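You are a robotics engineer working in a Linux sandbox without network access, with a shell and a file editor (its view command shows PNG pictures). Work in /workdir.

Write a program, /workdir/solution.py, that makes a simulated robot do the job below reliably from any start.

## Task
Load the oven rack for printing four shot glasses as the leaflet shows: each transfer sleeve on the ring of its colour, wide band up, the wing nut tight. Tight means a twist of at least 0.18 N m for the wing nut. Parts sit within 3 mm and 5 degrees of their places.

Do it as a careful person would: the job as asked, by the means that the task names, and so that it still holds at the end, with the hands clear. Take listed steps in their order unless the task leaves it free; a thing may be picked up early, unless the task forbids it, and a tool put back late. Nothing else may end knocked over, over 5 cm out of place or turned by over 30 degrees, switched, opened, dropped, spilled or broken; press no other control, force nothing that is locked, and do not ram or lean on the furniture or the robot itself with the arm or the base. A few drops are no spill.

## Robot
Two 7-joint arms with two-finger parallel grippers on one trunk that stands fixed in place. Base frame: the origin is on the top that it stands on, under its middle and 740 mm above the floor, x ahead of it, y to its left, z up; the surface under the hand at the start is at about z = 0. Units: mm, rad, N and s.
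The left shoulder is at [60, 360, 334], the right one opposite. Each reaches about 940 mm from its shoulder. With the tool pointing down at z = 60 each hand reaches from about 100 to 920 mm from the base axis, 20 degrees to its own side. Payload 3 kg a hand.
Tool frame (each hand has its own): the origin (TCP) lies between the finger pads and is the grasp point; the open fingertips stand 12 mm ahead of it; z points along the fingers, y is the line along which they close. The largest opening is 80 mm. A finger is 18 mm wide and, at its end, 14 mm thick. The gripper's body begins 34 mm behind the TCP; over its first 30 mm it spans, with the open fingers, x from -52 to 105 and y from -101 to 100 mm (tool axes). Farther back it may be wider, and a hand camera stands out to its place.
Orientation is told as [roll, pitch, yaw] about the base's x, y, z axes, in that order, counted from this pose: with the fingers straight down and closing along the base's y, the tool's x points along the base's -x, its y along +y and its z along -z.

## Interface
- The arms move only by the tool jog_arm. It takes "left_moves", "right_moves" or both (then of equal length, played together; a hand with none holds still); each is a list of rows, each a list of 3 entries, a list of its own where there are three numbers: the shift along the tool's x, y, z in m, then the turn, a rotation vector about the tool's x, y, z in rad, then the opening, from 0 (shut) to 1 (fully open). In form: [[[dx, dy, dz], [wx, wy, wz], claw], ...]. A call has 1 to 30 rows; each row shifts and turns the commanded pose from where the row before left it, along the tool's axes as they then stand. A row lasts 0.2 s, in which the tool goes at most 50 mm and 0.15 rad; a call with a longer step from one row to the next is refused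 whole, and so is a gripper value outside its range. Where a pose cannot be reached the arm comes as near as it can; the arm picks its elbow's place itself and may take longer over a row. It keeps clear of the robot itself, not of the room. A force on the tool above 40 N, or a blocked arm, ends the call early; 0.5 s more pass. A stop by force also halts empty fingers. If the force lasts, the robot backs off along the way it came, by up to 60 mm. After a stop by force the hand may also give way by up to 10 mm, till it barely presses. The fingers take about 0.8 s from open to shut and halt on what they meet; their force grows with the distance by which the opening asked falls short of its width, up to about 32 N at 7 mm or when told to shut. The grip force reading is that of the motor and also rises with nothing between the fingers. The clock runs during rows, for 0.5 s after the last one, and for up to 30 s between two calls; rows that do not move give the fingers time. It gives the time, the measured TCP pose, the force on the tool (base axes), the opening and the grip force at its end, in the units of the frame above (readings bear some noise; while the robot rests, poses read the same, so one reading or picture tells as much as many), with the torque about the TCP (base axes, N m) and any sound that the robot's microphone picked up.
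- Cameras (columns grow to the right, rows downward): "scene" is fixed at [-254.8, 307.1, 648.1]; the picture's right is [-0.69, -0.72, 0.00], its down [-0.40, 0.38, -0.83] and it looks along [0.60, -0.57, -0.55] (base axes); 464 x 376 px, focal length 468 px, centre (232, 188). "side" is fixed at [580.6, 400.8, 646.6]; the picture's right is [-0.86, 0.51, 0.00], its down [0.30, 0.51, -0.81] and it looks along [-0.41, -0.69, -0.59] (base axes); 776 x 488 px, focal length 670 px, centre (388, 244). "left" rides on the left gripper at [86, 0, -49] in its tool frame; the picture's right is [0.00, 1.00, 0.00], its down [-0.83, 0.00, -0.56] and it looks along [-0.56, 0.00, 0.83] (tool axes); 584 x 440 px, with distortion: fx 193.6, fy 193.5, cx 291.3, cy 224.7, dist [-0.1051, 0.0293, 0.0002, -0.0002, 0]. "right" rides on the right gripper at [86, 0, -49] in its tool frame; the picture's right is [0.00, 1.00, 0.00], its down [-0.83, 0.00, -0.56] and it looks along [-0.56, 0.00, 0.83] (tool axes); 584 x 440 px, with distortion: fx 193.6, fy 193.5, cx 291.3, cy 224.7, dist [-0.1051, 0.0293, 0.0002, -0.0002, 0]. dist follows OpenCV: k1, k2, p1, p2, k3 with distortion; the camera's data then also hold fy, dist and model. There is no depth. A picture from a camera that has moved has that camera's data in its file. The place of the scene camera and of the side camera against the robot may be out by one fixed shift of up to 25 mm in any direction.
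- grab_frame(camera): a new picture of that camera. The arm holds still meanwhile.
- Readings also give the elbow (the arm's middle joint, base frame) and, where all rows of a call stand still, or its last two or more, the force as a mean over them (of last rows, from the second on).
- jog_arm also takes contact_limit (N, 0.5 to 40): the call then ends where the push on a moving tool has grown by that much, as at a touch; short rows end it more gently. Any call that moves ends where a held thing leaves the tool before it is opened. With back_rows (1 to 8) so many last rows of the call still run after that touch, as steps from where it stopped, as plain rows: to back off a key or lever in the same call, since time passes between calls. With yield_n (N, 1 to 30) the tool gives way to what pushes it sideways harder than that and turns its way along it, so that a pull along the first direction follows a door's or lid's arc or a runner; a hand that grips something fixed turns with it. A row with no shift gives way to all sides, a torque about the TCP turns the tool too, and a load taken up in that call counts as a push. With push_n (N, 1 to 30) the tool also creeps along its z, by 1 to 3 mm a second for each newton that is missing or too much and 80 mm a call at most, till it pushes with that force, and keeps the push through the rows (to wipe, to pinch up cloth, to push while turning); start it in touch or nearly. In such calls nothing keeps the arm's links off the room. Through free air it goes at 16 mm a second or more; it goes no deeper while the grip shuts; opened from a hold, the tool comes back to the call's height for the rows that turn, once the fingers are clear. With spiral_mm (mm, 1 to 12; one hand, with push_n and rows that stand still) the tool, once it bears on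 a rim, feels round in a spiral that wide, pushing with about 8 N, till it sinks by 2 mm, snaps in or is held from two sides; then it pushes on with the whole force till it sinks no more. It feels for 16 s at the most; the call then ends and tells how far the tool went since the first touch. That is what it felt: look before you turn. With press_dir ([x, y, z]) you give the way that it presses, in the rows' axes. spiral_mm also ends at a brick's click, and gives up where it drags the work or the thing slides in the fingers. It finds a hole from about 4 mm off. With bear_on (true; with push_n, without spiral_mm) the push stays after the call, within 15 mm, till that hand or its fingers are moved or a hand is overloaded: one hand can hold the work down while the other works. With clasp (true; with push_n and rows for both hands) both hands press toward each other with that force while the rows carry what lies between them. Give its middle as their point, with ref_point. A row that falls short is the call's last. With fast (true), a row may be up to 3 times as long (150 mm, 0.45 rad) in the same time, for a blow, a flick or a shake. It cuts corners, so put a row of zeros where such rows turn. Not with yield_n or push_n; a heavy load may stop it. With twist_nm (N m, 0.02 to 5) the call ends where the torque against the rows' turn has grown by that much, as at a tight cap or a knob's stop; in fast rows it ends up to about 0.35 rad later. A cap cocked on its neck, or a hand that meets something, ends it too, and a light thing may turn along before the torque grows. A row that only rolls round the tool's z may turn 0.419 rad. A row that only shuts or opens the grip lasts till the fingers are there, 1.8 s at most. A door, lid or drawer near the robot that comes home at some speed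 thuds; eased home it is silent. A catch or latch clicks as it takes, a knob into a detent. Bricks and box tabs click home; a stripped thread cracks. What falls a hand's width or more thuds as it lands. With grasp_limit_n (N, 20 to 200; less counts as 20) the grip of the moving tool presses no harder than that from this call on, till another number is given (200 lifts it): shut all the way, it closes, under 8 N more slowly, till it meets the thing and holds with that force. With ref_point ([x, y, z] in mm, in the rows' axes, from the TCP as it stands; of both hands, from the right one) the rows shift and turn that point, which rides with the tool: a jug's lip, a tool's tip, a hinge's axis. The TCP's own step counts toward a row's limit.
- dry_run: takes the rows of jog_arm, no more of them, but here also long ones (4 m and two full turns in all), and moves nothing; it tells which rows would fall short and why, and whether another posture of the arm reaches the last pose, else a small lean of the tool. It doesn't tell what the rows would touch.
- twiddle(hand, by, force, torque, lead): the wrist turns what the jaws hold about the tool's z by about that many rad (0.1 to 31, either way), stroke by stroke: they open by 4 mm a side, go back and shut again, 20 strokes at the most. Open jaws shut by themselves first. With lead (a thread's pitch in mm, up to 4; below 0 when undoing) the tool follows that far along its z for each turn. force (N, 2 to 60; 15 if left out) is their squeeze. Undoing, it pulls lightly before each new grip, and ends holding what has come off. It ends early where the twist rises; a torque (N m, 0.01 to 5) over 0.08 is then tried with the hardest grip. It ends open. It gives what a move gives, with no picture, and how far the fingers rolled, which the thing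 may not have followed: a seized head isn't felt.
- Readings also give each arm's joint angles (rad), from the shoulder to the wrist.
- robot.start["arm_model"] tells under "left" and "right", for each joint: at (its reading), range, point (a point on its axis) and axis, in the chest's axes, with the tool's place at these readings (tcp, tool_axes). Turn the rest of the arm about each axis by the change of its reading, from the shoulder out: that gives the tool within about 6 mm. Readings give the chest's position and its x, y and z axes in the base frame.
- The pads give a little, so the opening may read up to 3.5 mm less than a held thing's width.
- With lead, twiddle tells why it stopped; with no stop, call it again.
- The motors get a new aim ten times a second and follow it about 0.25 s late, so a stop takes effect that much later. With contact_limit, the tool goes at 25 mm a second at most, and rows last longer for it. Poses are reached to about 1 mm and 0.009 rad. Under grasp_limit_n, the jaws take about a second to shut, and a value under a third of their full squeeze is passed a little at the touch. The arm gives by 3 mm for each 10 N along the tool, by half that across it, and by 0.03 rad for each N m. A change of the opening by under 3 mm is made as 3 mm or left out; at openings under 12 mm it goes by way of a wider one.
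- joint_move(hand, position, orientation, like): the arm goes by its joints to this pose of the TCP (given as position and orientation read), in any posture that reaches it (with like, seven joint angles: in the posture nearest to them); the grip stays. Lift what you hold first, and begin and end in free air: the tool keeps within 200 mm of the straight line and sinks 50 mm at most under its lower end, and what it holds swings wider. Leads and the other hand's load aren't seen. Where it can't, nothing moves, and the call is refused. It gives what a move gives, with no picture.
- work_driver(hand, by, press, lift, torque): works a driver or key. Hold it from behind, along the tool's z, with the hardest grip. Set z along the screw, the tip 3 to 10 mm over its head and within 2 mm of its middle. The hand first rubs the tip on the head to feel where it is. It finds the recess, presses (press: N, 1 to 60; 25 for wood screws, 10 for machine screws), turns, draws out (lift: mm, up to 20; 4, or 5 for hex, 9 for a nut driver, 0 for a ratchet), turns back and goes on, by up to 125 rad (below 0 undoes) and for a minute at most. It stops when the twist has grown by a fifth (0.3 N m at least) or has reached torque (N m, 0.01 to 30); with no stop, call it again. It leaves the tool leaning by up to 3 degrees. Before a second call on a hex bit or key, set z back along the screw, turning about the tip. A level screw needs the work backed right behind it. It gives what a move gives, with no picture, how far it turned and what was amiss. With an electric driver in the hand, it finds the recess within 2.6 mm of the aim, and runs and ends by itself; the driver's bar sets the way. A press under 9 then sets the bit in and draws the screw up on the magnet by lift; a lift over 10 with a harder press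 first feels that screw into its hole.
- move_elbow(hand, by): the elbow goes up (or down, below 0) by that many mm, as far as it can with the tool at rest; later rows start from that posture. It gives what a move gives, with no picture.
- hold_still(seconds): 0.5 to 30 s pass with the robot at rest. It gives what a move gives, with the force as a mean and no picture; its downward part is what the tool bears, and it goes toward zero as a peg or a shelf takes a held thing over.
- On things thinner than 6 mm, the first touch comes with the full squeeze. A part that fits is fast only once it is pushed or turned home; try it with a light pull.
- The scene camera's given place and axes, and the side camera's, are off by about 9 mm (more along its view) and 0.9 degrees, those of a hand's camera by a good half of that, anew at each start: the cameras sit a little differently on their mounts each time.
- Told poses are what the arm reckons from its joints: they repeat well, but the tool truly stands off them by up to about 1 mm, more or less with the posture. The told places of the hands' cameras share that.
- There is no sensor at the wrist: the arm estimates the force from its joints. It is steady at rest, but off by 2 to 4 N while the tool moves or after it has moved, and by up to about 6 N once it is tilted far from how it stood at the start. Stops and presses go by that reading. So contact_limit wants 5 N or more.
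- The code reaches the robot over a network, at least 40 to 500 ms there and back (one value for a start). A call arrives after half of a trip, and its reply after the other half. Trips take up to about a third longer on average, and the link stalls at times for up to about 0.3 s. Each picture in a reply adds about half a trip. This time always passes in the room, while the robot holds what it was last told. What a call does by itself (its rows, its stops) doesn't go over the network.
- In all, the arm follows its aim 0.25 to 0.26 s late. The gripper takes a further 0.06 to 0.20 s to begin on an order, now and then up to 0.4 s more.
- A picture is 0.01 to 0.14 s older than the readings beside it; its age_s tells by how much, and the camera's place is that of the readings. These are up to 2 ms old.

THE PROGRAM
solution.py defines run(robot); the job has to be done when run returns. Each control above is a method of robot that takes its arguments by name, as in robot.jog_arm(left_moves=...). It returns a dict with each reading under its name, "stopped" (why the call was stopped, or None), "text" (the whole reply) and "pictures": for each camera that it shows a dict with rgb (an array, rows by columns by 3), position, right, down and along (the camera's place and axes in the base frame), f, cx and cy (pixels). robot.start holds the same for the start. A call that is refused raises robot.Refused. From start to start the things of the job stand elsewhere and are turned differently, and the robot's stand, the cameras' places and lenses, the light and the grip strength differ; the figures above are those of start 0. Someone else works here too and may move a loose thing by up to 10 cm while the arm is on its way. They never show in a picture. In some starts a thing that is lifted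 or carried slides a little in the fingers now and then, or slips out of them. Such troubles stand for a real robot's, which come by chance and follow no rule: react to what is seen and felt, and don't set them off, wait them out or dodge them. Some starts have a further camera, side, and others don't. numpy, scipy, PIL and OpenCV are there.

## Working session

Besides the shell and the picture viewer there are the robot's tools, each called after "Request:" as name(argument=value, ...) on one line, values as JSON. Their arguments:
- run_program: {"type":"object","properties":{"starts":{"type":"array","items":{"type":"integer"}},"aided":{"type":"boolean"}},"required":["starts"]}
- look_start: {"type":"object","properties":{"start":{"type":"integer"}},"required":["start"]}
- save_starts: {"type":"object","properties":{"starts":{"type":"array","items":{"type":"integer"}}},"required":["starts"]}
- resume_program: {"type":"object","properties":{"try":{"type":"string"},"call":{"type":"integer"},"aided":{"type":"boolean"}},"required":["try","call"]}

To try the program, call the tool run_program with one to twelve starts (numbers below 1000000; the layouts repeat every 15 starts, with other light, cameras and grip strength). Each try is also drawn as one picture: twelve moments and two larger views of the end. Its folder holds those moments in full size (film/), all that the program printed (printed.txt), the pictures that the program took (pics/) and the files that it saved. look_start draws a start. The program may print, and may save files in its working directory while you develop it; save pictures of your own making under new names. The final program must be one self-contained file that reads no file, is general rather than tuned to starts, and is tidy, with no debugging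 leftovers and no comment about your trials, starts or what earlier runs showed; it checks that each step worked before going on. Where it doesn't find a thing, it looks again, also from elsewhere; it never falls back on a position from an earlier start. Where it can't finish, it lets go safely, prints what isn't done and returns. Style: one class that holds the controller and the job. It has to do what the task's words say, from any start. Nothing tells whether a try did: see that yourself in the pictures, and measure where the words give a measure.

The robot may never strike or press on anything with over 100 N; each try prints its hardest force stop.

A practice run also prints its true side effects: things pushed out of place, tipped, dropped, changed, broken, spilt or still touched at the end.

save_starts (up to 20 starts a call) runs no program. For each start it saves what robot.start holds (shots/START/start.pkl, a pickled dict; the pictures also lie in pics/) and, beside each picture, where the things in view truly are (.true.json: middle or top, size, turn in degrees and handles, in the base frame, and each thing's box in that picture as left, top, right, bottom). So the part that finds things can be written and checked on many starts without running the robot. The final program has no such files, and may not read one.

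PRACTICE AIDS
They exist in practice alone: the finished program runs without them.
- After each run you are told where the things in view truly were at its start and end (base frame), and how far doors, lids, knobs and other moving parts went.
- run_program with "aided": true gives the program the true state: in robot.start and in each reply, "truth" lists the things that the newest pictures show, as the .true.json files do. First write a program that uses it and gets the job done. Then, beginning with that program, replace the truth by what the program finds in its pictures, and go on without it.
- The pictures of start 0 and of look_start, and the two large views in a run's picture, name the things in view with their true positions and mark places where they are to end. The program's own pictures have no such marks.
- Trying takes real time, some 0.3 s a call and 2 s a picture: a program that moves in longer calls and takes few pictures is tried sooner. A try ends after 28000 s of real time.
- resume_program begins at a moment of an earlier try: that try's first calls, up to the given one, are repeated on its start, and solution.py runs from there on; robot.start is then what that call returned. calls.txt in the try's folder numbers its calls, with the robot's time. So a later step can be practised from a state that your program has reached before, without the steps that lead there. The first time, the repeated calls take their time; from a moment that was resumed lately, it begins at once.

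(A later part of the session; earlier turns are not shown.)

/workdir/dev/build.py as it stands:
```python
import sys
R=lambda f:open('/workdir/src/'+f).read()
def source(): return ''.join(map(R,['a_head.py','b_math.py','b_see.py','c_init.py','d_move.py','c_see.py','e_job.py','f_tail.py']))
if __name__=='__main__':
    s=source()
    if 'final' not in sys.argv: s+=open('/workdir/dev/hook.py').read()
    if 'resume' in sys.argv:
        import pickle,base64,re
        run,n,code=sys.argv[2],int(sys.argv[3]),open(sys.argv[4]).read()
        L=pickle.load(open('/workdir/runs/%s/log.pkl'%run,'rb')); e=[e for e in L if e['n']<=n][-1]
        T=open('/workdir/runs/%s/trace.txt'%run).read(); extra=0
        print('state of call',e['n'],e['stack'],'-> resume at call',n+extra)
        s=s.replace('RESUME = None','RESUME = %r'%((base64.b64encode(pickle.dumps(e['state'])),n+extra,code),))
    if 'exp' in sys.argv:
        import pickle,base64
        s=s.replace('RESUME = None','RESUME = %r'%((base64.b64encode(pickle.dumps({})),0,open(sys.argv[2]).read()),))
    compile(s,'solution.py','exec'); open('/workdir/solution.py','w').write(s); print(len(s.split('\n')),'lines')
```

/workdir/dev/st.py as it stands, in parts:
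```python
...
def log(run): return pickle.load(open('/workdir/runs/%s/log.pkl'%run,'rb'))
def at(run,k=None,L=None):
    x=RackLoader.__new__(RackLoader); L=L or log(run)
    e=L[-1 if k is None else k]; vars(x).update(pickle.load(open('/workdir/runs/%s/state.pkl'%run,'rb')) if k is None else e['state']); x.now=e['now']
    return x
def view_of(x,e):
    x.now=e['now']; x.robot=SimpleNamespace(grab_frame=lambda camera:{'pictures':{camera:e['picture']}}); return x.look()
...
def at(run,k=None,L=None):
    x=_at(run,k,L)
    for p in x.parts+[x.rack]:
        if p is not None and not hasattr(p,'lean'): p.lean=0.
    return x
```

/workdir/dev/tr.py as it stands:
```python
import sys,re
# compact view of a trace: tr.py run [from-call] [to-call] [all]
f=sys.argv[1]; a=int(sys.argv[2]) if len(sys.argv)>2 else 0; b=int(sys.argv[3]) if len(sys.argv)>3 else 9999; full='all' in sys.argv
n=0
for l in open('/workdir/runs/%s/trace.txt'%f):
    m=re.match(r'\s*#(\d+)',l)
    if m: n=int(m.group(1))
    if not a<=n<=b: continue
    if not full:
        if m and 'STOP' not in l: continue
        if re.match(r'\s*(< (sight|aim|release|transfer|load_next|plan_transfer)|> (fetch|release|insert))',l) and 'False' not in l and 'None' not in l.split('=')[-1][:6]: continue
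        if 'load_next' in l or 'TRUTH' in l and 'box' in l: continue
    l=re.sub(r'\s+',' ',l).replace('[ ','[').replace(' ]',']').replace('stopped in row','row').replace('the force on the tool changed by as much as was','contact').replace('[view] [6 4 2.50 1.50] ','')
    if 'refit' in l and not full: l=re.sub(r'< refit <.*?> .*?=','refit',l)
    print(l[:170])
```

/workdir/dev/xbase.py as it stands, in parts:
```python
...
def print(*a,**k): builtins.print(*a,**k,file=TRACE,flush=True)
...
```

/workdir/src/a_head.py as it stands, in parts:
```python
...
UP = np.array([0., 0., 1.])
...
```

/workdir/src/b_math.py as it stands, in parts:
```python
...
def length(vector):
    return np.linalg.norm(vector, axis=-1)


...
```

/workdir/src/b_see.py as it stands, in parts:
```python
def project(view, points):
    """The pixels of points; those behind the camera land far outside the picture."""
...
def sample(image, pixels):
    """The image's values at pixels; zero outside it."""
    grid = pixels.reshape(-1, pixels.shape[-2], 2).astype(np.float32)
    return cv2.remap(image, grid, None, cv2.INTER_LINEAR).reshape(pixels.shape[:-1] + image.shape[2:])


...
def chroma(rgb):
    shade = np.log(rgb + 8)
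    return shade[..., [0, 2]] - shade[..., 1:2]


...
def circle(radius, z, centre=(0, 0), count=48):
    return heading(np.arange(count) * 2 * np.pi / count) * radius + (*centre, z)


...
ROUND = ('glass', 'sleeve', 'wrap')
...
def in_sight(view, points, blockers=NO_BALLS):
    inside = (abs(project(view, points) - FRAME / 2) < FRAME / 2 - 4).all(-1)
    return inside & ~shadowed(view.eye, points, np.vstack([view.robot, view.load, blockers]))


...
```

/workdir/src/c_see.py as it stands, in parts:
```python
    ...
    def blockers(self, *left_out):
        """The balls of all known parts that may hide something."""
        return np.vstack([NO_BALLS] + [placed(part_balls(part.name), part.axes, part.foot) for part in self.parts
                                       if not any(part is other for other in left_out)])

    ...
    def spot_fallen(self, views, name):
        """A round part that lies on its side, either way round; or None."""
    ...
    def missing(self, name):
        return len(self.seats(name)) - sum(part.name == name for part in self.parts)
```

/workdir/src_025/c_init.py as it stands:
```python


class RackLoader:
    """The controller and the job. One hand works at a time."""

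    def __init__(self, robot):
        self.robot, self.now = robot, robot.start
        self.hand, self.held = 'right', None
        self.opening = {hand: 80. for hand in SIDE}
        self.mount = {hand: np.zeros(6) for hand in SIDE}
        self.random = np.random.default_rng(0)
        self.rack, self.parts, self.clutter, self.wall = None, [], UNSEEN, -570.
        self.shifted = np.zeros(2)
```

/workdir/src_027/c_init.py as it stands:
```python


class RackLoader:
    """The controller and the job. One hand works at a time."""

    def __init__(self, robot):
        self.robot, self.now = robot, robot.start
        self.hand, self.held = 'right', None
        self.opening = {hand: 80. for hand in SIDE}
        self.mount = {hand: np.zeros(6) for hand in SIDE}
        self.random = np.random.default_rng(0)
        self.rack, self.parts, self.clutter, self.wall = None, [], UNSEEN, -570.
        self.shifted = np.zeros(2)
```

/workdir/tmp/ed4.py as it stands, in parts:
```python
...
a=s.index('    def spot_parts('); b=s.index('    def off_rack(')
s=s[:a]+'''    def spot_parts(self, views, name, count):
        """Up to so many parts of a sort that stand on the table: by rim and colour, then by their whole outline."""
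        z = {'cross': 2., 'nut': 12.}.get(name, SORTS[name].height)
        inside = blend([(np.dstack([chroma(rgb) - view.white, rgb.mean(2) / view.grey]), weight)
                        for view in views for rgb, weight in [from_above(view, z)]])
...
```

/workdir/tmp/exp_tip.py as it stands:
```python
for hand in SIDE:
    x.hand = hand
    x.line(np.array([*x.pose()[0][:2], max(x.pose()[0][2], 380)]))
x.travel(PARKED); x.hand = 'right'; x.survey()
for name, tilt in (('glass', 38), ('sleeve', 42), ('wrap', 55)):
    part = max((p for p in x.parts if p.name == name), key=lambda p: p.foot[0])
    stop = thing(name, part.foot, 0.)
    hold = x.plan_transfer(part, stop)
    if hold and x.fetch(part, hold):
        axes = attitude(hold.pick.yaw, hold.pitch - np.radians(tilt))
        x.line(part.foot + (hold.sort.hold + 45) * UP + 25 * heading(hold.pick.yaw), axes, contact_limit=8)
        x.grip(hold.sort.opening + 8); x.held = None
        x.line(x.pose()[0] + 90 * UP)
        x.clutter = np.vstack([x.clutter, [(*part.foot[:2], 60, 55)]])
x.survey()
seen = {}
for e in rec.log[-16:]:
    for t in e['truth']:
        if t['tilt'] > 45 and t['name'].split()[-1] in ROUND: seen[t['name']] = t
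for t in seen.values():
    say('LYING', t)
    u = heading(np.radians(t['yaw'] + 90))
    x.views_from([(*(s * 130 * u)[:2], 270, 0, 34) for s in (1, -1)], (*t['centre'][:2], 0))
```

Request:
run_program(starts=[16,17,20,24], aided=true)

```text
start 16: the program crashed; ended at 19 s after 21 calls; force stops 0; side effects: none; picture: runs/028_start16/film.png
truly, at the start (base frame, mm): oven rack middle [291.0, -398.0, 59.0], turned -94.0 degrees; sunrise transfer sleeve middle [362.0, -618.0, 37.0], turned -89.0 degrees; silicone wrap middle [179.0, -243.0, 32.0], turned -71.0 degrees; white shot glass middle [236.0, -532.0, 40.0], turned -91.0 degrees; silicone wrap middle [209.0, -144.0, 32.0], turned -96.0 degrees; white shot glass middle [436.0, -427.0, 40.0], turned -63.0 degrees; mountain transfer sleeve middle [437.0, -595.0, 37.0], turned -39.0 degrees; silicone wrap middle [299.0, -257.0, 32.0], turned -101.0 degrees; white shot glass middle [454.0, -502.0, 40.0], turned -60.0 degrees; wave transfer sleeve middle [303.0, -536.0, 37.0], turned -28.0 degrees; silicone wrap middle [289.0, -176.0, 32.0], turned -61.0 degrees; hold-down cross middle [426.0, -220.0, 8.0], turned -96.0 degrees; wing nut middle [439.0, -345.0, 11.0], turned 4.0 degrees; leaflet middle [601.0, -415.0, 139.0], turned -92.0 degrees; shipping label middle [412.0, -65.0, 75.0], turned -90.0 degrees; label feeder middle [438.0, -65.0, 38.0], turned -90.0 degrees
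truly, at the end (base frame, mm): oven rack middle [291.0, -398.0, 59.0], turned -94.0 degrees; white shot glass middle [159.0, -516.0, 40.0], turned -101.0 degrees; sunrise transfer sleeve middle [362.0, -618.0, 37.0], turned -89.0 degrees; silicone wrap middle [179.0, -243.0, 32.0], turned -71.0 degrees; white shot glass middle [236.0, -532.0, 40.0], turned -91.0 degrees; flower transfer sleeve middle [109.0, -588.0, 37.0], turned -101.0 degrees; silicone wrap middle [209.0, -144.0, 32.0], turned -96.0 degrees; white shot glass middle [436.0, -427.0, 40.0], turned -63.0 degrees; mountain transfer sleeve middle [437.0, -595.0, 37.0], turned -39.0 degrees; silicone wrap middle [299.0, -257.0, 32.0], turned -101.0 degrees; white shot glass middle [454.0, -502.0, 40.0], turned -60.0 degrees; wave transfer sleeve middle [303.0, -536.0, 37.0], turned -28.0 degrees; silicone wrap middle [289.0, -176.0, 32.0], turned -61.0 degrees; hold-down cross middle [426.0, -220.0, 8.0], turned -96.0 degrees; wing nut middle [439.0, -345.0, 11.0], turned 4.0 degrees; leaflet middle [601.0, -415.0, 139.0], turned -92.0 degrees
Traceback (most recent call last):
  File "solution.py", line 1408, in run
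    import base64; vars(x).update(pickle.loads(base64.b64decode(RESUME[0]))); rec.n = RESUME[1]; exec(RESUME[2], globals(), dict(x=x, rec=rec))
                                                                                                 ~~~~^^^^^^^^^^^^^^^^^^^^^^^^^^^^^^^^^^^^^^^^^^
  File "<string>", line 6, in <module>
  File "<string>", line 6, in <genexpr>
NameError: name 'name' is not defined

start 17: the program crashed; ended at 24 s after 23 calls; force stops 0; side effects: none; picture: runs/028_start17/film.png
truly, at the start (base frame, mm): oven rack middle [239.0, -287.0, 59.0], turned -90.0 degrees; white shot glass middle [177.0, -419.0, 40.0], turned -105.0 degrees; sunrise transfer sleeve middle [303.0, -422.0, 37.0], turned -103.0 degrees; silicone wrap middle [237.0, -137.0, 32.0], turned -86.0 degrees; white shot glass middle [381.0, -329.0, 40.0], turned -99.0 degrees; flower transfer sleeve middle [218.0, -494.0, 37.0], turned -66.0 degrees; silicone wrap middle [101.0, -93.0, 32.0], turned -77.0 degrees; white shot glass middle [460.0, -367.0, 40.0], turned -110.0 degrees; mountain transfer sleeve middle [429.0, -486.0, 37.0], turned -58.0 degrees; silicone wrap middle [314.0, -138.0, 32.0], turned -77.0 degrees; white shot glass middle [371.0, -405.0, 40.0], turned -124.0 degrees; wave transfer sleeve middle [315.0, -494.0, 37.0], turned -20.0 degrees; silicone wrap middle [235.0, -46.0, 32.0], turned -90.0 degrees; hold-down cross middle [431.0, -116.0, 8.0], turned -93.0 degrees; wing nut middle [445.0, -304.0, 11.0], turned -2.0 degrees; shipping label middle [412.0, 35.0, 75.0], turned -90.0 degrees
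truly, at the end (base frame, mm): oven rack middle [266.0, -301.0, 59.0], turned -90.0 degrees; white shot glass middle [177.0, -419.0, 40.0], turned -105.0 degrees; sunrise transfer sleeve middle [303.0, -422.0, 37.0], turned -103.0 degrees; silicone wrap middle [237.0, -137.0, 32.0], turned -86.0 degrees; white shot glass middle [381.0, -329.0, 40.0], turned -99.0 degrees; flower transfer sleeve middle [218.0, -494.0, 37.0], turned -66.0 degrees; silicone wrap middle [101.0, -93.0, 32.0], turned -77.0 degrees; white shot glass middle [460.0, -367.0, 40.0], turned -110.0 degrees; mountain transfer sleeve middle [429.0, -486.0, 37.0], turned -58.0 degrees; silicone wrap middle [314.0, -138.0, 32.0], turned -77.0 degrees; white shot glass middle [371.0, -405.0, 40.0], turned -124.0 degrees; wave transfer sleeve middle [315.0, -494.0, 37.0], turned -20.0 degrees; silicone wrap middle [235.0, -46.0, 32.0], turned -90.0 degrees; hold-down cross middle [431.0, -116.0, 8.0], turned -93.0 degrees; wing nut middle [445.0, -304.0, 11.0], turned -2.0 degrees; shipping label middle [412.0, 35.0, 75.0], turned -90.0 degrees
Traceback (most recent call last):
  File "solution.py", line 1408, in run
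    import base64; vars(x).update(pickle.loads(base64.b64decode(RESUME[0]))); rec.n = RESUME[1]; exec(RESUME[2], globals(), dict(x=x, rec=rec))
                                                                                                 ~~~~^^^^^^^^^^^^^^^^^^^^^^^^^^^^^^^^^^^^^^^^^^
  File "<string>", line 6, in <module>
  File "<string>", line 6, in <genexpr>
NameError: name 'name' is not defined

start 20: the program crashed; ended at 20 s after 21 calls; force stops 0; side effects: none; picture: runs/028_start20/film.png
truly, at the start (base frame, mm): oven rack middle [245.0, -391.0, 59.0], turned -93.0 degrees; white shot glass middle [208.0, -525.0, 40.0], turned -97.0 degrees; sunrise transfer sleeve middle [362.0, -638.0, 37.0], turned -83.0 degrees; silicone wrap middle [220.0, -243.0, 32.0], turned -114.0 degrees; white shot glass middle [290.0, -532.0, 40.0], turned -94.0 degrees; flower transfer sleeve middle [171.0, -632.0, 37.0], turned -51.0 degrees; silicone wrap middle [169.0, -147.0, 32.0], turned -106.0 degrees; white shot glass middle [403.0, -463.0, 40.0], turned -78.0 degrees; mountain transfer sleeve middle [448.0, -569.0, 37.0], turned -65.0 degrees; silicone wrap middle [313.0, -253.0, 32.0], turned -97.0 degrees; white shot glass middle [376.0, -529.0, 40.0], turned -105.0 degrees; wave transfer sleeve middle [278.0, -599.0, 37.0], turned -47.0 degrees; silicone wrap middle [298.0, -154.0, 32.0], turned -82.0 degrees; hold-down cross middle [424.0, -210.0, 8.0], turned -84.0 degrees; wing nut middle [459.0, -346.0, 11.0], turned -53.0 degrees; shipping label middle [412.0, -65.0, 75.0], turned -90.0 degrees
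truly, at the end (base frame, mm): oven rack middle [245.0, -391.0, 59.0], turned -93.0 degrees; white shot glass middle [208.0, -525.0, 40.0], turned -97.0 degrees; sunrise transfer sleeve middle [362.0, -638.0, 37.0], turned -83.0 degrees; silicone wrap middle [220.0, -243.0, 32.0], turned -114.0 degrees; white shot glass middle [290.0, -532.0, 40.0], turned -94.0 degrees; flower transfer sleeve middle [171.0, -632.0, 37.0], turned -51.0 degrees; silicone wrap middle [169.0, -147.0, 32.0], turned -106.0 degrees; white shot glass middle [403.0, -463.0, 40.0], turned -78.0 degrees; mountain transfer sleeve middle [448.0, -569.0, 37.0], turned -65.0 degrees; silicone wrap middle [313.0, -253.0, 32.0], turned -97.0 degrees; white shot glass middle [376.0, -529.0, 40.0], turned -105.0 degrees; wave transfer sleeve middle [278.0, -599.0, 37.0], turned -47.0 degrees; silicone wrap middle [298.0, -154.0, 32.0], turned -82.0 degrees; hold-down cross middle [424.0, -210.0, 8.0], turned -84.0 degrees; wing nut middle [459.0, -346.0, 11.0], turned -53.0 degrees; shipping label middle [412.0, -65.0, 75.0], turned -90.0 degrees
Traceback (most recent call last):
  File "solution.py", line 1408, in run
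    import base64; vars(x).update(pickle.loads(base64.b64decode(RESUME[0]))); rec.n = RESUME[1]; exec(RESUME[2], globals(), dict(x=x, rec=rec))
                                                                                                 ~~~~^^^^^^^^^^^^^^^^^^^^^^^^^^^^^^^^^^^^^^^^^^
  File "<string>", line 6, in <module>
  File "<string>", line 6, in <genexpr>
NameError: name 'name' is not defined

start 24: the program crashed; ended at 32 s after 21 calls; force stops 0; side effects: none; picture: runs/028_start24/film.png
truly, at the start (base frame, mm): oven rack middle [247.0, -384.0, 59.0], turned -92.0 degrees; white shot glass middle [227.0, -507.0, 40.0], turned -86.0 degrees; sunrise transfer sleeve middle [362.0, -554.0, 37.0], turned -94.0 degrees; silicone wrap middle [226.0, -247.0, 32.0], turned -96.0 degrees; white shot glass middle [299.0, -519.0, 40.0], turned -87.0 degrees; flower transfer sleeve middle [182.0, -594.0, 37.0], turned -54.0 degrees; silicone wrap middle [222.0, -173.0, 32.0], turned -90.0 degrees; white shot glass middle [404.0, -435.0, 40.0], turned -102.0 degrees; mountain transfer sleeve middle [407.0, -626.0, 37.0], turned -72.0 degrees; silicone wrap middle [302.0, -238.0, 32.0], turned -92.0 degrees; white shot glass middle [429.0, -518.0, 40.0], turned -113.0 degrees; wave transfer sleeve middle [265.0, -606.0, 37.0], turned -48.0 degrees; silicone wrap middle [311.0, -141.0, 32.0], turned -87.0 degrees; hold-down cross middle [413.0, -201.0, 8.0], turned -87.0 degrees; wing nut middle [377.0, -328.0, 11.0], turned -32.0 degrees; shipping label middle [412.0, -65.0, 75.0], turned -90.0 degrees
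truly, at the end (base frame, mm): oven rack middle [247.0, -384.0, 59.0], turned -92.0 degrees; white shot glass middle [227.0, -507.0, 40.0], turned -86.0 degrees; sunrise transfer sleeve middle [362.0, -554.0, 37.0], turned -94.0 degrees; silicone wrap middle [226.0, -247.0, 32.0], turned -96.0 degrees; white shot glass middle [299.0, -519.0, 40.0], turned -87.0 degrees; flower transfer sleeve middle [182.0, -594.0, 37.0], turned -54.0 degrees; silicone wrap middle [222.0, -173.0, 32.0], turned -90.0 degrees; white shot glass middle [404.0, -435.0, 40.0], turned -102.0 degrees; mountain transfer sleeve middle [407.0, -626.0, 37.0], turned -72.0 degrees; silicone wrap middle [302.0, -238.0, 32.0], turned -92.0 degrees; white shot glass middle [429.0, -518.0, 40.0], turned -113.0 degrees; wave transfer sleeve middle [265.0, -606.0, 37.0], turned -48.0 degrees; silicone wrap middle [311.0, -141.0, 32.0], turned -87.0 degrees; hold-down cross middle [413.0, -201.0, 8.0], turned -87.0 degrees; wing nut middle [377.0, -328.0, 11.0], turned -32.0 degrees; shipping label middle [412.0, -65.0, 75.0], turned -90.0 degrees
Traceback (most recent call last):
  File "solution.py", line 1408, in run
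    import base64; vars(x).update(pickle.loads(base64.b64decode(RESUME[0]))); rec.n = RESUME[1]; exec(RESUME[2], globals(), dict(x=x, rec=rec))
                                                                                                 ~~~~^^^^^^^^^^^^^^^^^^^^^^^^^^^^^^^^^^^^^^^^^^
  File "<string>", line 6, in <module>
  File "<string>", line 6, in <genexpr>
NameError: name 'name' is not defined
```

```bash
cd /workdir; sed -i 's/exec(RESUME\[2\], globals(), dict(x=x, rec=rec))/exec(RESUME[2], dict(globals(), x=x, rec=rec))/' dev/hook.py; python dev/build.py exp tmp/exp_tip.py; python dev/tr.py 027_start17 0 60 | cut -c1-160 | grep -v "views_from\|refit" | head -36
```

```text
1414 lines
> survey 
 < spot_rack [7] = <rack [233.5 -292. 0.] y0> 
 < calibrate <rack [233.5 -292. 0.] y0> [7] = True 
 < find_rack [7] = True 
 < calibrate <rack [238.07 -287.33 0.] y-0> [10] = True 
 < spot_parts [10] sleeve 4 = [<sleeve:orange [302.51 -422.75 -0.] y0 q0.70> <sleeve:green [428.23 -486.08 0.] y-0 q0.70> <sleeve:pink [217.49 -495.09 0.] y0 q0
 < spot_parts [10] wrap 4 = [<wrap [100.28 -93.57 -0.] y-0 q0.80> <wrap [235.35 -137.51 -0.] y0 q0.77> <wrap [312.23 -138.35 -0.] y0 q0.76> <wrap [233.63 -46.82
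 < spot_parts [10] cross 1 = [<cross [428.99 -116.61 -0.] y42 q0.88>] (5s) 
 < spot_parts [10] nut 1 = [<nut [442.97 -304.25 -0.] y177 q0.73>] (9s) 
 < spot_parts [10] glass 4 = [<glass [379.48 -328.69 -0.] y-0 q0.79> <glass [369.51 -405.25 -0.] y0 q0.79> <glass [175.91 -419.93 -0.] y0 q0.75> <glass [458.1 -
 < find_wall [10] = -590.50 
 < map_clutter [7] = arr(369, 4) (50s) 
< survey = None (104s) 
 < plan_rack_shift = [265.86 -259.49] 
 > shift_rack [265.86 -259.49] 
 TRUTH oven rack [267.0, -258.0, 59.0] yaw -90.0 tilt 0 [0.0, 118.0] 
 < shift_rack = True (12s) 
 > transfer <glass [458.1 -366.51 -0.] y-0 q0.75> <glass [222.12 -301.66 8.] y0 @pink> {pitch=0.87 side=0 ease=0.62 worth=0.53 pick={yaw=2.09 ease=0.81 hover=[4
 TRUTH white shot glass [439.0, -332.0, 146.0] yaw -110.0 tilt 1 [106.0, 187.0] 
 < measure_held view = [0.80 [-0.93 1.48 -0.79 0. 0.5 0.]] 
 < fetch = True (6s) 
 > deliver <glass [458.18 -368.12 -0.] y-0 q0.75> <glass [222.12 -301.66 8.] y0 @pink> {yaw=5.63 ease=0.62 hover=[253.89 -325.96 105.]} 3.54 
 TRUTH white shot glass [254.0, -326.0, 146.0] yaw 93.0 tilt 0 [106.0, 186.0] 
 < measure_held view = [0.74 [-0.15 -1.65 -0.55 -0.01 -1.12 0.]] 
 TRUTH white shot glass [222.0, -300.0, 87.0] yaw 92.0 tilt 1 [46.0, 127.0] 
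 < measure_held view = [0.76 [0.22 0.13 0.03 -0.12 -0.79 0.]] 
 < measure_held view = [0.75 [0.03 -0.34 0.14 -0.09 -0.52 0.]] 
 < measure_held view = [0.78 [-0.04 0.17 -0.23 -0.1 -0.29 0.]] 
 < insert = True (6s) 
```

Request:
run_program(starts=[18,20,22], aided=true)

```text
start 18: the program ran to its end; ended at 205 s after 104 calls; force stops 0; side effects: none; picture: runs/029_start18/film.png
truly, at the start (base frame, mm): oven rack middle [261.0, -397.0, 59.0], turned -90.0 degrees; white shot glass middle [131.0, -512.0, 40.0], turned -127.0 degrees; sunrise transfer sleeve middle [359.0, -591.0, 37.0], turned -79.0 degrees; silicone wrap middle [229.0, -237.0, 32.0], turned -90.0 degrees; white shot glass middle [383.0, -430.0, 40.0], turned -91.0 degrees; flower transfer sleeve middle [209.0, -601.0, 37.0], turned -93.0 degrees; silicone wrap middle [117.0, -171.0, 32.0], turned -60.0 degrees; white shot glass middle [466.0, -409.0, 40.0], turned -71.0 degrees; mountain transfer sleeve middle [452.0, -551.0, 37.0], turned -60.0 degrees; silicone wrap middle [317.0, -263.0, 32.0], turned -82.0 degrees; white shot glass middle [450.0, -477.0, 40.0], turned -73.0 degrees; wave transfer sleeve middle [277.0, -615.0, 37.0], turned -49.0 degrees; silicone wrap middle [287.0, -151.0, 32.0], turned -73.0 degrees; hold-down cross middle [435.0, -229.0, 8.0], turned -83.0 degrees; wing nut middle [451.0, -331.0, 11.0], turned -10.0 degrees; shipping label middle [412.0, -65.0, 75.0], turned -90.0 degrees
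truly, at the end (base frame, mm): oven rack middle [261.0, -397.0, 59.0], turned -90.0 degrees; white shot glass middle [131.0, -512.0, 40.0], turned -127.0 degrees; sunrise transfer sleeve middle [359.0, -591.0, 37.0], turned -79.0 degrees; silicone wrap middle [229.0, -237.0, 32.0], turned -90.0 degrees; white shot glass middle [383.0, -431.0, 40.0], turned -91.0 degrees; flower transfer sleeve middle [209.0, -601.0, 37.0], turned -93.0 degrees; silicone wrap middle [117.0, -171.0, 32.0], turned -60.0 degrees; white shot glass middle [455.0, -387.0, 19.0], turned -150.0 degrees; mountain transfer sleeve middle [416.0, -515.0, 37.0], turned -60.0 degrees; silicone wrap middle [387.0, -380.0, 26.0], turned -120.0 degrees; white shot glass middle [450.0, -477.0, 40.0], turned -73.0 degrees; wave transfer sleeve middle [277.0, -615.0, 37.0], turned -49.0 degrees; silicone wrap middle [287.0, -151.0, 32.0], turned -73.0 degrees; hold-down cross middle [435.0, -229.0, 8.0], turned -83.0 degrees; wing nut middle [451.0, -331.0, 11.0], turned -10.0 degrees; shipping label middle [412.0, -65.0, 75.0], turned -90.0 degrees

start 20: the program ran to its end; ended at 182 s after 109 calls; force stops 0; side effects: none; picture: runs/029_start20/film.png
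truly, at the start (base frame, mm): oven rack middle [245.0, -391.0, 59.0], turned -93.0 degrees; white shot glass middle [208.0, -525.0, 40.0], turned -97.0 degrees; sunrise transfer sleeve middle [362.0, -638.0, 37.0], turned -83.0 degrees; silicone wrap middle [220.0, -243.0, 32.0], turned -114.0 degrees; white shot glass middle [290.0, -532.0, 40.0], turned -94.0 degrees; flower transfer sleeve middle [171.0, -632.0, 37.0], turned -51.0 degrees; silicone wrap middle [169.0, -147.0, 32.0], turned -106.0 degrees; white shot glass middle [403.0, -463.0, 40.0], turned -78.0 degrees; mountain transfer sleeve middle [448.0, -569.0, 37.0], turned -65.0 degrees; silicone wrap middle [313.0, -253.0, 32.0], turned -97.0 degrees; white shot glass middle [376.0, -529.0, 40.0], turned -105.0 degrees; wave transfer sleeve middle [278.0, -599.0, 37.0], turned -47.0 degrees; silicone wrap middle [298.0, -154.0, 32.0], turned -82.0 degrees; hold-down cross middle [424.0, -210.0, 8.0], turned -84.0 degrees; wing nut middle [459.0, -346.0, 11.0], turned -53.0 degrees; shipping label middle [412.0, -65.0, 75.0], turned -90.0 degrees
truly, at the end (base frame, mm): oven rack middle [245.0, -391.0, 59.0], turned -93.0 degrees; white shot glass middle [208.0, -525.0, 40.0], turned -97.0 degrees; sunrise transfer sleeve middle [362.0, -638.0, 37.0], turned -83.0 degrees; silicone wrap middle [220.0, -243.0, 32.0], turned -114.0 degrees; white shot glass middle [290.0, -532.0, 40.0], turned -94.0 degrees; flower transfer sleeve middle [171.0, -632.0, 37.0], turned -51.0 degrees; silicone wrap middle [169.0, -147.0, 32.0], turned -106.0 degrees; white shot glass middle [414.0, -442.0, 19.0], turned -20.0 degrees; mountain transfer sleeve middle [445.0, -552.0, 21.0], turned 15.0 degrees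; silicone wrap middle [298.0, -206.0, 26.0], turned -4.0 degrees; white shot glass middle [376.0, -529.0, 40.0], turned -105.0 degrees; wave transfer sleeve middle [278.0, -599.0, 37.0], turned -47.0 degrees; silicone wrap middle [298.0, -149.0, 32.0], turned -81.0 degrees; hold-down cross middle [424.0, -210.0, 8.0], turned -84.0 degrees; wing nut middle [459.0, -346.0, 11.0], turned -53.0 degrees; leaflet middle [608.0, -396.0, 139.0], turned -93.0 degrees

start 22: the program ran to its end; ended at 190 s after 103 calls; force stops 0; side effects: none; picture: runs/029_start22/film.png
truly, at the start (base frame, mm): oven rack middle [255.0, -291.0, 59.0], turned -81.0 degrees; white shot glass middle [211.0, -423.0, 40.0], turned -88.0 degrees; sunrise transfer sleeve middle [434.0, -406.0, 37.0], turned -114.0 degrees; silicone wrap middle [104.0, -204.0, 32.0], turned -76.0 degrees; white shot glass middle [290.0, -426.0, 40.0], turned -90.0 degrees; flower transfer sleeve middle [181.0, -501.0, 37.0], turned -49.0 degrees; silicone wrap middle [118.0, -63.0, 32.0], turned -85.0 degrees; white shot glass middle [441.0, -341.0, 40.0], turned -79.0 degrees; mountain transfer sleeve middle [371.0, -494.0, 37.0], turned -80.0 degrees; silicone wrap middle [346.0, -138.0, 32.0], turned -78.0 degrees; white shot glass middle [509.0, -333.0, 40.0], turned -90.0 degrees; wave transfer sleeve middle [265.0, -536.0, 37.0], turned -31.0 degrees; silicone wrap middle [250.0, -89.0, 32.0], turned -108.0 degrees; hold-down cross middle [461.0, -130.0, 8.0], turned -85.0 degrees; wing nut middle [424.0, -261.0, 11.0], turned -49.0 degrees; shipping label middle [412.0, 35.0, 75.0], turned -90.0 degrees
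truly, at the end (base frame, mm): oven rack middle [255.0, -291.0, 59.0], turned -81.0 degrees; white shot glass middle [211.0, -423.0, 40.0], turned -88.0 degrees; sunrise transfer sleeve middle [455.0, -403.0, 21.0], turned 137.0 degrees; silicone wrap middle [104.0, -204.0, 32.0], turned -76.0 degrees; white shot glass middle [290.0, -426.0, 40.0], turned -90.0 degrees; flower transfer sleeve middle [181.0, -501.0, 37.0], turned -49.0 degrees; silicone wrap middle [118.0, -63.0, 32.0], turned -85.0 degrees; white shot glass middle [441.0, -341.0, 40.0], turned -79.0 degrees; mountain transfer sleeve middle [371.0, -494.0, 37.0], turned -80.0 degrees; silicone wrap middle [301.0, -65.0, 32.0], turned -101.0 degrees; white shot glass middle [486.0, -317.0, 19.0], turned -127.0 degrees; wave transfer sleeve middle [265.0, -536.0, 37.0], turned -31.0 degrees; silicone wrap middle [250.0, -89.0, 32.0], turned -108.0 degrees; hold-down cross middle [461.0, -130.0, 8.0], turned -85.0 degrees; wing nut middle [424.0, -261.0, 11.0], turned -49.0 degrees; leaflet middle [640.0, -231.0, 139.0], turned -89.0 degrees
```

```bash
cd /workdir; sed 's/  */ /g' runs/028_start17/trace.txt | grep -v "spot_parts" | cut -c1-170 | head -40; cat > tmp/t7.py <<'EOF'
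exec(open('/workdir/dev/st.py').read())
for run in ('028_start17','027_start17'):
  L=log(run); print(run)
  for e in L[:14]: print(e['n'],e['now']['t'],[t['centre'] for t in e['truth'] if 'rack' in t['name']])
EOF
python tmp/t7.py | paste - - - - -
```

```text
 #1 jog_a r t2 [363.0, -413.4, 380.4] [0, 0, 0] F [1.4, 0.2, -0.4] Tz 0.01 w 80.0 0.0 
 #2 jog_a l t3 [551.6, -2.8, 380.0] [0, 0, 0] F [1.6, 0.5, 1.2] Tz 0.17 w 80.0 0.0 
 #3 joint l t5 [301.5, 360.2, 563.7] [0, 26, 0] F [1.3, -2.0, 1.2] Tz 0.08 w 80.0 0.0 q [0.0, -0.6, -0.0, 2.0, 0.0, 2.2, 0.0] 
> survey 
 #4 joint r t6 [411.8, -429.9, 393.5] [0, 5, 0] F [0.4, -0.4, -0.3] Tz 0.02 w 80.0 0.0 q [-0.3, -0.6, 0.1, 2.5, 0.0, 1.3, -0.2] 
 #5 pic [0]
 #6 joint r t8 [348.2, -339.9, 389.4] [0, 8, 0] F [0.9, 0.7, 0.2] Tz 0.06 w 80.0 0.0 q [-0.2, -0.8, 0.2, 2.6, 0.2, 1.5, -0.1] 
 #7 pic [1]
 #8 joint r t10 [411.4, -249.7, 393.3] [0, 5, 0] F [0.7, -0.2, 0.7] Tz 0.12 w 80.0 0.0 q [-0.1, -0.6, 0.3, 2.4, 0.2, 1.4, 0.1] 
 #9 pic [2]
 #10 joint r t12 [366.2, -109.9, 386.6] [0, 10, 0] F [1.2, 1.6, 0.7] Tz 0.05 w 80.0 0.2 q [-0.1, -0.5, 0.6, 2.3, 0.4, 1.4, 0.4] 
 #11 pic [3]
 #12 joint r t14 [267.9, -126.5, 330.9] [0, 34, 50] F [1.6, 1.9, -0.3] Tz -0.13 w 80.0 0.0 q [0.1, -0.4, 0.7, 2.4, 0.1, 1.7, -0.2] 
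 #13 pic [4]
 #14 joint r t16 [333.5, -290.5, 331.5] [0, 34, 0] F [0.4, 1.0, 0.5] Tz 0.07 w 80.0 0.0 q [-0.3, -0.5, 0.4, 2.5, 0.2, 1.7, -0.0] 
 #15 pic [5]
 #16 joint r t17 [437.4, -370.4, 332.8] [0, 32, 0] F [1.1, 1.1, 1.0] Tz 0.02 w 80.0 0.1 q [-0.7, -0.2, 0.6, 2.2, 0.1, 1.7, -0.1] 
 #17 pic [6]
 < views_from [8] = [7] (7s)
 < spot_rack [7] = <rack [ 233.5 -292. 0. ] y0>
 < calibrate <rack [ 233.5 -292. 0. ] y0> [7] = True
 < find_rack [7] = True
 #18 joint r t20 [292.7, -351.6, 167.1] [0, 40, -45] F [2.1, 0.5, 1.2] Tz 0.11 w 80.0 0.0 q [-1.2, -0.5, 1.0, 2.8, 0.7, 1.4, 0.0] 
 #19 pic [7]
 #20 joint r t22 [297.3, -287.3, 144.7] [0, 30, 0] F [2.0, 0.2, 0.1] Tz 0.02 w 80.0 0.1 q [-0.8, -0.5, 1.2, 2.8, 0.6, 1.2, -0.2] 
 #21 pic [8]
 #22 joint r t24 [288.2, -208.8, 167.2] [0, 40, 55] F [0.4, 1.8, -1.3] Tz -0.12 w 80.0 0.1 q [-0.6, -0.4, 1.3, 2.7, 0.2, 1.3, -0.5] 
 #23 pic [9]
 < views_from [[30 -40 260 -45 40] [90 0 250 0 52] [10 0 230 0 30] [30 50 260 55 40]] [ 238.11 -287.23 0. ] = [view view view] (3s)
 < calibrate <rack [ 238.11 -287.23 0. ] y-0> [10] = True
 < find_wall [10] = -592.00
 < map_clutter [7] = arr(409, 4) (28s)
< survey = None (56s)
Traceback (most recent call last):
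 File "solution.py", line 1408, in run
 import base64; vars(x).update(pickle.loads(base64.b64decode(RESUME[0]))); rec.n = RESUME[1]; exec(RESUME[2], globals(), dict(x=x, rec=rec))
 ~~~~^^^^^^^^^^^^^^^^^^^^^^^^^^^^^^^^^^^^^^^^^^
 File "<string>", line 6, in <module>
 File "<string>", line 6, in <genexpr>
NameError: name 'name' is not defined
028_start17	5 6.3 [[239.0, -287.0, 59.0]]	7 8.0 [[239.0, -287.0, 59.0]]	9 9.6 [[239.0, -287.0, 59.0]]	11 11.5 [[239.0, -287.0, 59.0]]
13 13.6 [[239.0, -287.0, 59.0]]	15 15.5 [[239.0, -287.0, 59.0]]	17 17.4 [[239.0, -287.0, 59.0]]	19 20.3 [[266.0, -301.0, 59.0]]	21 22.1 [[266.0, -301.0, 59.0]]
23 23.9 [[266.0, -301.0, 59.0]]	027_start17	5 6.3 [[239.0, -287.0, 59.0]]	7 8.0 [[239.0, -287.0, 59.0]]	9 9.6 [[239.0, -287.0, 59.0]]
11 11.5 [[239.0, -287.0, 59.0]]	13 13.6 [[239.0, -287.0, 59.0]]	15 15.6 [[239.0, -287.0, 59.0]]	17 17.6 [[239.0, -287.0, 59.0]]	19 20.5 [[239.0, -287.0, 59.0]]
21 22.3 [[239.0, -287.0, 59.0]]	23 24.1 [[239.0, -287.0, 59.0]]	26 51.3 [[239.0, -287.0, 59.0]]	36 65.9 [[267.0, -258.0, 59.0]]	40 72.1 [[267.0, -258.0, 59.0]]
42 74.2 [[267.0, -258.0, 59.0]]				
```

```bash
cd /workdir; grep "#18 \|#16 " runs/027_start17/trace.txt | sed 's/  */ /g'; grep -h LYING runs/029*/trace.txt | cut -c1-150; cat > tmp/t8.py <<'EOF'
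exec(open('/workdir/dev/st.py').read())
rows=[]
for run in ('029_start18','029_start20','029_start22'):
    L=log(run); ks=[k for k,e in enumerate(L) if 'survey' in e['stack'] and k>14]; ends=list(range(ks[-1]+1,len(L)))
    x=at(run,None,L); views=[view_of(x,L[k]) for k in ks]; ev=[view_of(x,L[k]) for k in ends]
    T={t['name']:t for k in ks for t in L[k]['truth'] if t['tilt']>45 and t['name'].split()[-1] in ROUND}
    print(run,len(views),len(ev),[x.missing(n) for n in ROUND])
    for t in T.values():
        name=t['name'].split()[-1]; f=x.spot_fallen(views,name); print(' ',name,t['centre'],t['yaw'])
        for (m,y,q),s in sorted(zip(*x.dbg),key=lambda a:-a[0][2])[:3]: print('      ',m,'%.0f q%.2f s%.2f'%(y,q,s))
        c=np.array(t['centre']); row=[]
        for v in sorted(views+ev,key=lambda v:length(v.eye-c))[:6]:
            p=project(v,c[None])[0]; r=int(60*193/length(v.eye-c))+4
            row.append(cv2.resize(cv2.getRectSubPix(v.rgb.astype(np.uint8),(2*r,2*r),tuple(map(float,p))),(150,150),interpolation=cv2.INTER_CUBIC))
        rows.append(np.hstack(row))
cv2.imwrite('tmp/a.png',np.vstack(rows)[...,::-1])
EOF
python tmp/t8.py
```

```text
 #16 joint r t18 [436.8, -370.1, 333.0] [0, 32, 0] F [0.3, 0.9, 1.6] Tz 0.01 w 80.0 0.1 q [-0.7, -0.2, 0.6, 2.2, 0.1, 1.7, -0.1] 
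 #18 joint r t20 [291.8, -351.5, 167.2] [0, 40, -45] F [2.7, 0.7, 0.2] Tz 0.25 w 80.0 0.0 q [-1.2, -0.5, 1.0, 2.8, 0.7, 1.4, 0.0] 
LYING {'name': 'white shot glass', 'centre': [455.0, -387.0, 19.0], 'size': [38.0, 38.0, 80.0], 'yaw': -150.0, 'tilt': 90, 'foot_top_z': [-5.0, 43.0]}
LYING {'name': 'silicone wrap', 'centre': [387.0, -380.0, 26.0], 'size': [52.0, 51.0, 64.0], 'yaw': -120.0, 'tilt': 90, 'foot_top_z': [-3.0, 55.0]}
LYING {'name': 'white shot glass', 'centre': [414.0, -442.0, 19.0], 'size': [38.0, 38.0, 80.0], 'yaw': -20.0, 'tilt': 90, 'foot_top_z': [-7.0, 45.0]}
LYING {'name': 'mountain transfer sleeve', 'centre': [445.0, -552.0, 21.0], 'size': [42.0, 42.0, 74.0], 'yaw': 15.0, 'tilt': 90, 'foot_top_z': [-4.0, 
LYING {'name': 'silicone wrap', 'centre': [298.0, -206.0, 26.0], 'size': [52.0, 51.0, 64.0], 'yaw': -4.0, 'tilt': 90, 'foot_top_z': [-4.0, 56.0]}
LYING {'name': 'sunrise transfer sleeve', 'centre': [455.0, -403.0, 21.0], 'size': [42.0, 42.0, 74.0], 'yaw': 137.0, 'tilt': 90, 'foot_top_z': [-4.0, 
LYING {'name': 'white shot glass', 'centre': [486.0, -317.0, 19.0], 'size': [38.0, 38.0, 80.0], 'yaw': -127.0, 'tilt': 90, 'foot_top_z': [-8.0, 46.0]}
029_start18 16 2 [1, 0, 1]
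  glass [455.0, -387.0, 19.0] -150.0
       [ 454.05 -385.75   19.  ] 119 q0.73 s0.62
       [ 552.35 -503.89   19.  ] 92 q0.47 s0.47
       [291.53 -25.2   19.  ] 93 q0.38 s0.42
  wrap [387.0, -380.0, 26.0] -120.0
       [ 557.08 -486.4    26.  ] 89 q0.39 s0.35
       [299.65 -60.91  26.  ] 92 q0.37 s0.35
       [220.15 -65.27  26.  ] 89 q0.35 s0.53
029_start20 16 5 [1, 1, 1]
  glass [414.0, -442.0, 19.0] -20.0
       [ 414.13 -441.84   19.  ] 70 q0.79 s0.71
       [ 419.45 -427.53   19.  ] 70 q0.53 s0.42
       [ 546.14 -554.47   19.  ] 88 q0.48 s0.50
  sleeve [445.0, -552.0, 21.0] 15.0
       [ 446.31 -555.89   20.5 ] 105 q0.51 s0.52
       [ 441.77 -538.78   20.5 ] 105 q0.46 s0.44
       [ 546.95 -554.46   20.5 ] 87 q0.45 s0.45
  wrap [298.0, -206.0, 26.0] -4.0
       [ 298.87 -205.56   26.  ] 86 q0.66 s0.51
       [301.08 -62.54  26.  ] 92 q0.39 s0.41
       [ 439.92 -549.35   26.  ] 104 q0.35 s0.46
029_start22 16 2 [1, 1, 0]
  sleeve [455.0, -403.0, 21.0] 137.0
       [ 455.85 -403.89   20.5 ] 47 q0.78 s0.44
       [ 483.96 -317.3    20.5 ] 143 q0.49 s0.53
       [ 575.22 -376.12   20.5 ] 89 q0.46 s0.46
  glass [486.0, -317.0, 19.0] -127.0
       [ 486.61 -316.85   19.  ] 143 q0.75 s0.59
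       [ 574.87 -378.19   19.  ] 90 q0.45 s0.48
       [263.12  38.92  19.  ] 88 q0.43 s0.42
```

View /workdir/tmp/a.png

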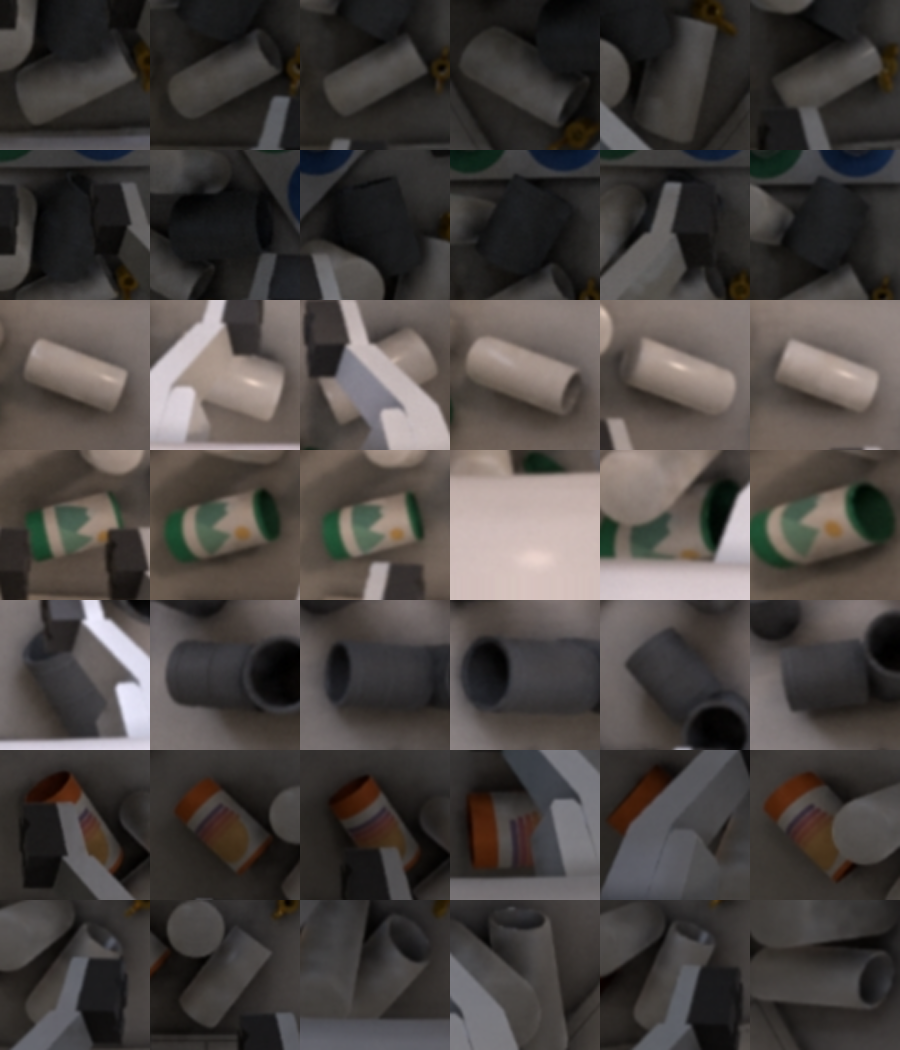

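```bash
cd /workdir; cat > tmp/t9.py <<'EOF'
exec(open('/workdir/dev/st.py').read())
def seen(x,views,part,points,normals):
    out=[]
    for v in views:
        P=part.foot+points@part.axes.T; ray=v.eye-P
        w=(((normals@part.axes.T)*ray).sum(-1)/length(ray)>.33)&in_sight(v,P,x.blockers(part))
        rgb=sample(v.rgb,project(v,P)); out.append(np.where(w[:,None],np.hstack([chroma(rgb)-v.white,rgb.mean(1,keepdims=True)/v.grey]),np.nan))
    return np.array(out)
import warnings; warnings.simplefilter('ignore')
for run in ('027_start16','029_start18','029_start20','029_start22'):
    L=log(run); ks=[k for k,e in enumerate(L) if 'survey' in e['stack'] and (k>14 if run[2]=='9' else 72<=e['n']<=105)]; ends=list(range(ks[-1]+1,len(L))) if run[2]=='9' else []
    x=at(run,None,L) if run[2]=='9' else at(run,ks[-1]+1,L); views=[view_of(x,L[k]) for k in ks]; ev=[view_of(x,L[k]) for k in ends]
    f=x.spot_fallen(views,'glass'); print(run,f.foot,np.degrees(f.yaw))
    side=np.nanmedian(seen(x,views,f,np.array([(-19,0,z) for z in (20,40,60)]),np.array([-1,0,0]))[...,2])
    for z,n in ((0,-1),(80,1)):
        s=seen(x,views+ev,f,circle(7,z,count=8),n*UP)[...,2]
        print('   end',z,'side %.2f'%side,np.round([a for a in np.nanmedian(s,1)/side if a==a],2))
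    if run in('029_start20','029_start22'):
        f=x.spot_fallen(views,'sleeve'); print('  sleeve',f.foot,np.degrees(f.yaw))
        N=circle(1,0,count=12); 
        prof=[np.nanmedian(np.nanmedian(length(seen(x,views+ev,f,N*20.5+z*UP,N)[...,:2]),0)) for z in np.arange(-4,79,3)]; print(np.round(prof,1))
# standing sleeves
for run in ('027_start16','029_start18','027_start19','027_start23'):
    L=log(run); ks=[k for k,e in enumerate(L) if 'survey' in e['stack'] and e['n']<32]; x=at(run,ks[-1]+1,L); views=[view_of(x,L[k]) for k in ks]
    for f in x.parts:
        if f.name=='sleeve':
            N=circle(1,0,count=12); prof=[np.nanmedian(np.nanmedian(length(seen(x,views,f,N*20.5+z*UP,N)[...,:2]),0)) for z in np.arange(-4,79,3)]; print(f.colour[:4],''.join('%d'%min(9,p*10) if p==p else '-' for p in prof),end='  ')
    print()
EOF
python tmp/t9.py
```

```text
027_start16 [ 427.78 -375.76   19.  ] 7.143395665349515
   end 0 side 1.30 [0.69 0.63 0.67 0.71 0.72 0.67 0.49]
   end 80 side 1.30 []
029_start18 [ 473.26 -420.84   19.  ] 118.69328155616402
   end 0 side 1.10 []
   end 80 side 1.10 [0.34 0.31 0.37 0.3  0.39 0.41]
029_start20 [ 400.24 -479.35   19.  ] 69.67354835590375
   end 0 side 1.15 [0.56]
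   end 80 side 1.15 [0.43 0.52 0.37 0.49 0.46 0.31]
  sleeve [ 456.08 -591.58   20.5 ] 105.31283301662131
[0.1 0.1 0.2 0.4 0.7 0.7 0.6 0.3 0.1 0.1 0.1 0.2 0.3 0.3 0.3 0.2 0.1 0.1 0.1 0.1 0.1 0.1 0.1 0.1 0.1 0.1 0.2 0.4]
029_start22 [ 518.51 -340.98   19.  ] 142.90441685169546
   end 0 side 0.98 []
   end 80 side 0.98 [0.5  0.49 0.68 0.61 0.57 0.71 0.49 0.75]
  sleeve [ 430.45 -430.8    20.5 ] 46.64828975628481
[0.1 0.3 0.7 0.9 0.9 0.8 0.5 0.1 0.  0.1 0.2 0.3 0.4 0.4 0.4 0.5 0.5 0.5 0.5 0.5 0.4 0.2 0.1 0.  0.1 0.3 0.4 0.2]
oran 0111123444444444321014799889  gree 0000000000012222210002688888  blue 0000000000000000000002588778  pink 0111011122222221000003789889  
blue 0000000000101010000002588776  oran 1222223444444443320013699999  pink 1111012222333222100013689889  gree 0111000000011222211012478877  
gree 1111011110011122211013788777  pink 0121001122233222000003799879  blue 0000000000000000000002677767  oran 1122333334444443321114899989  
blue 0110000001000000000002578777  gree 0100000000011222210012468888  oran 1222223334444443211013699889  pink 1111112222223222100014788889  
```

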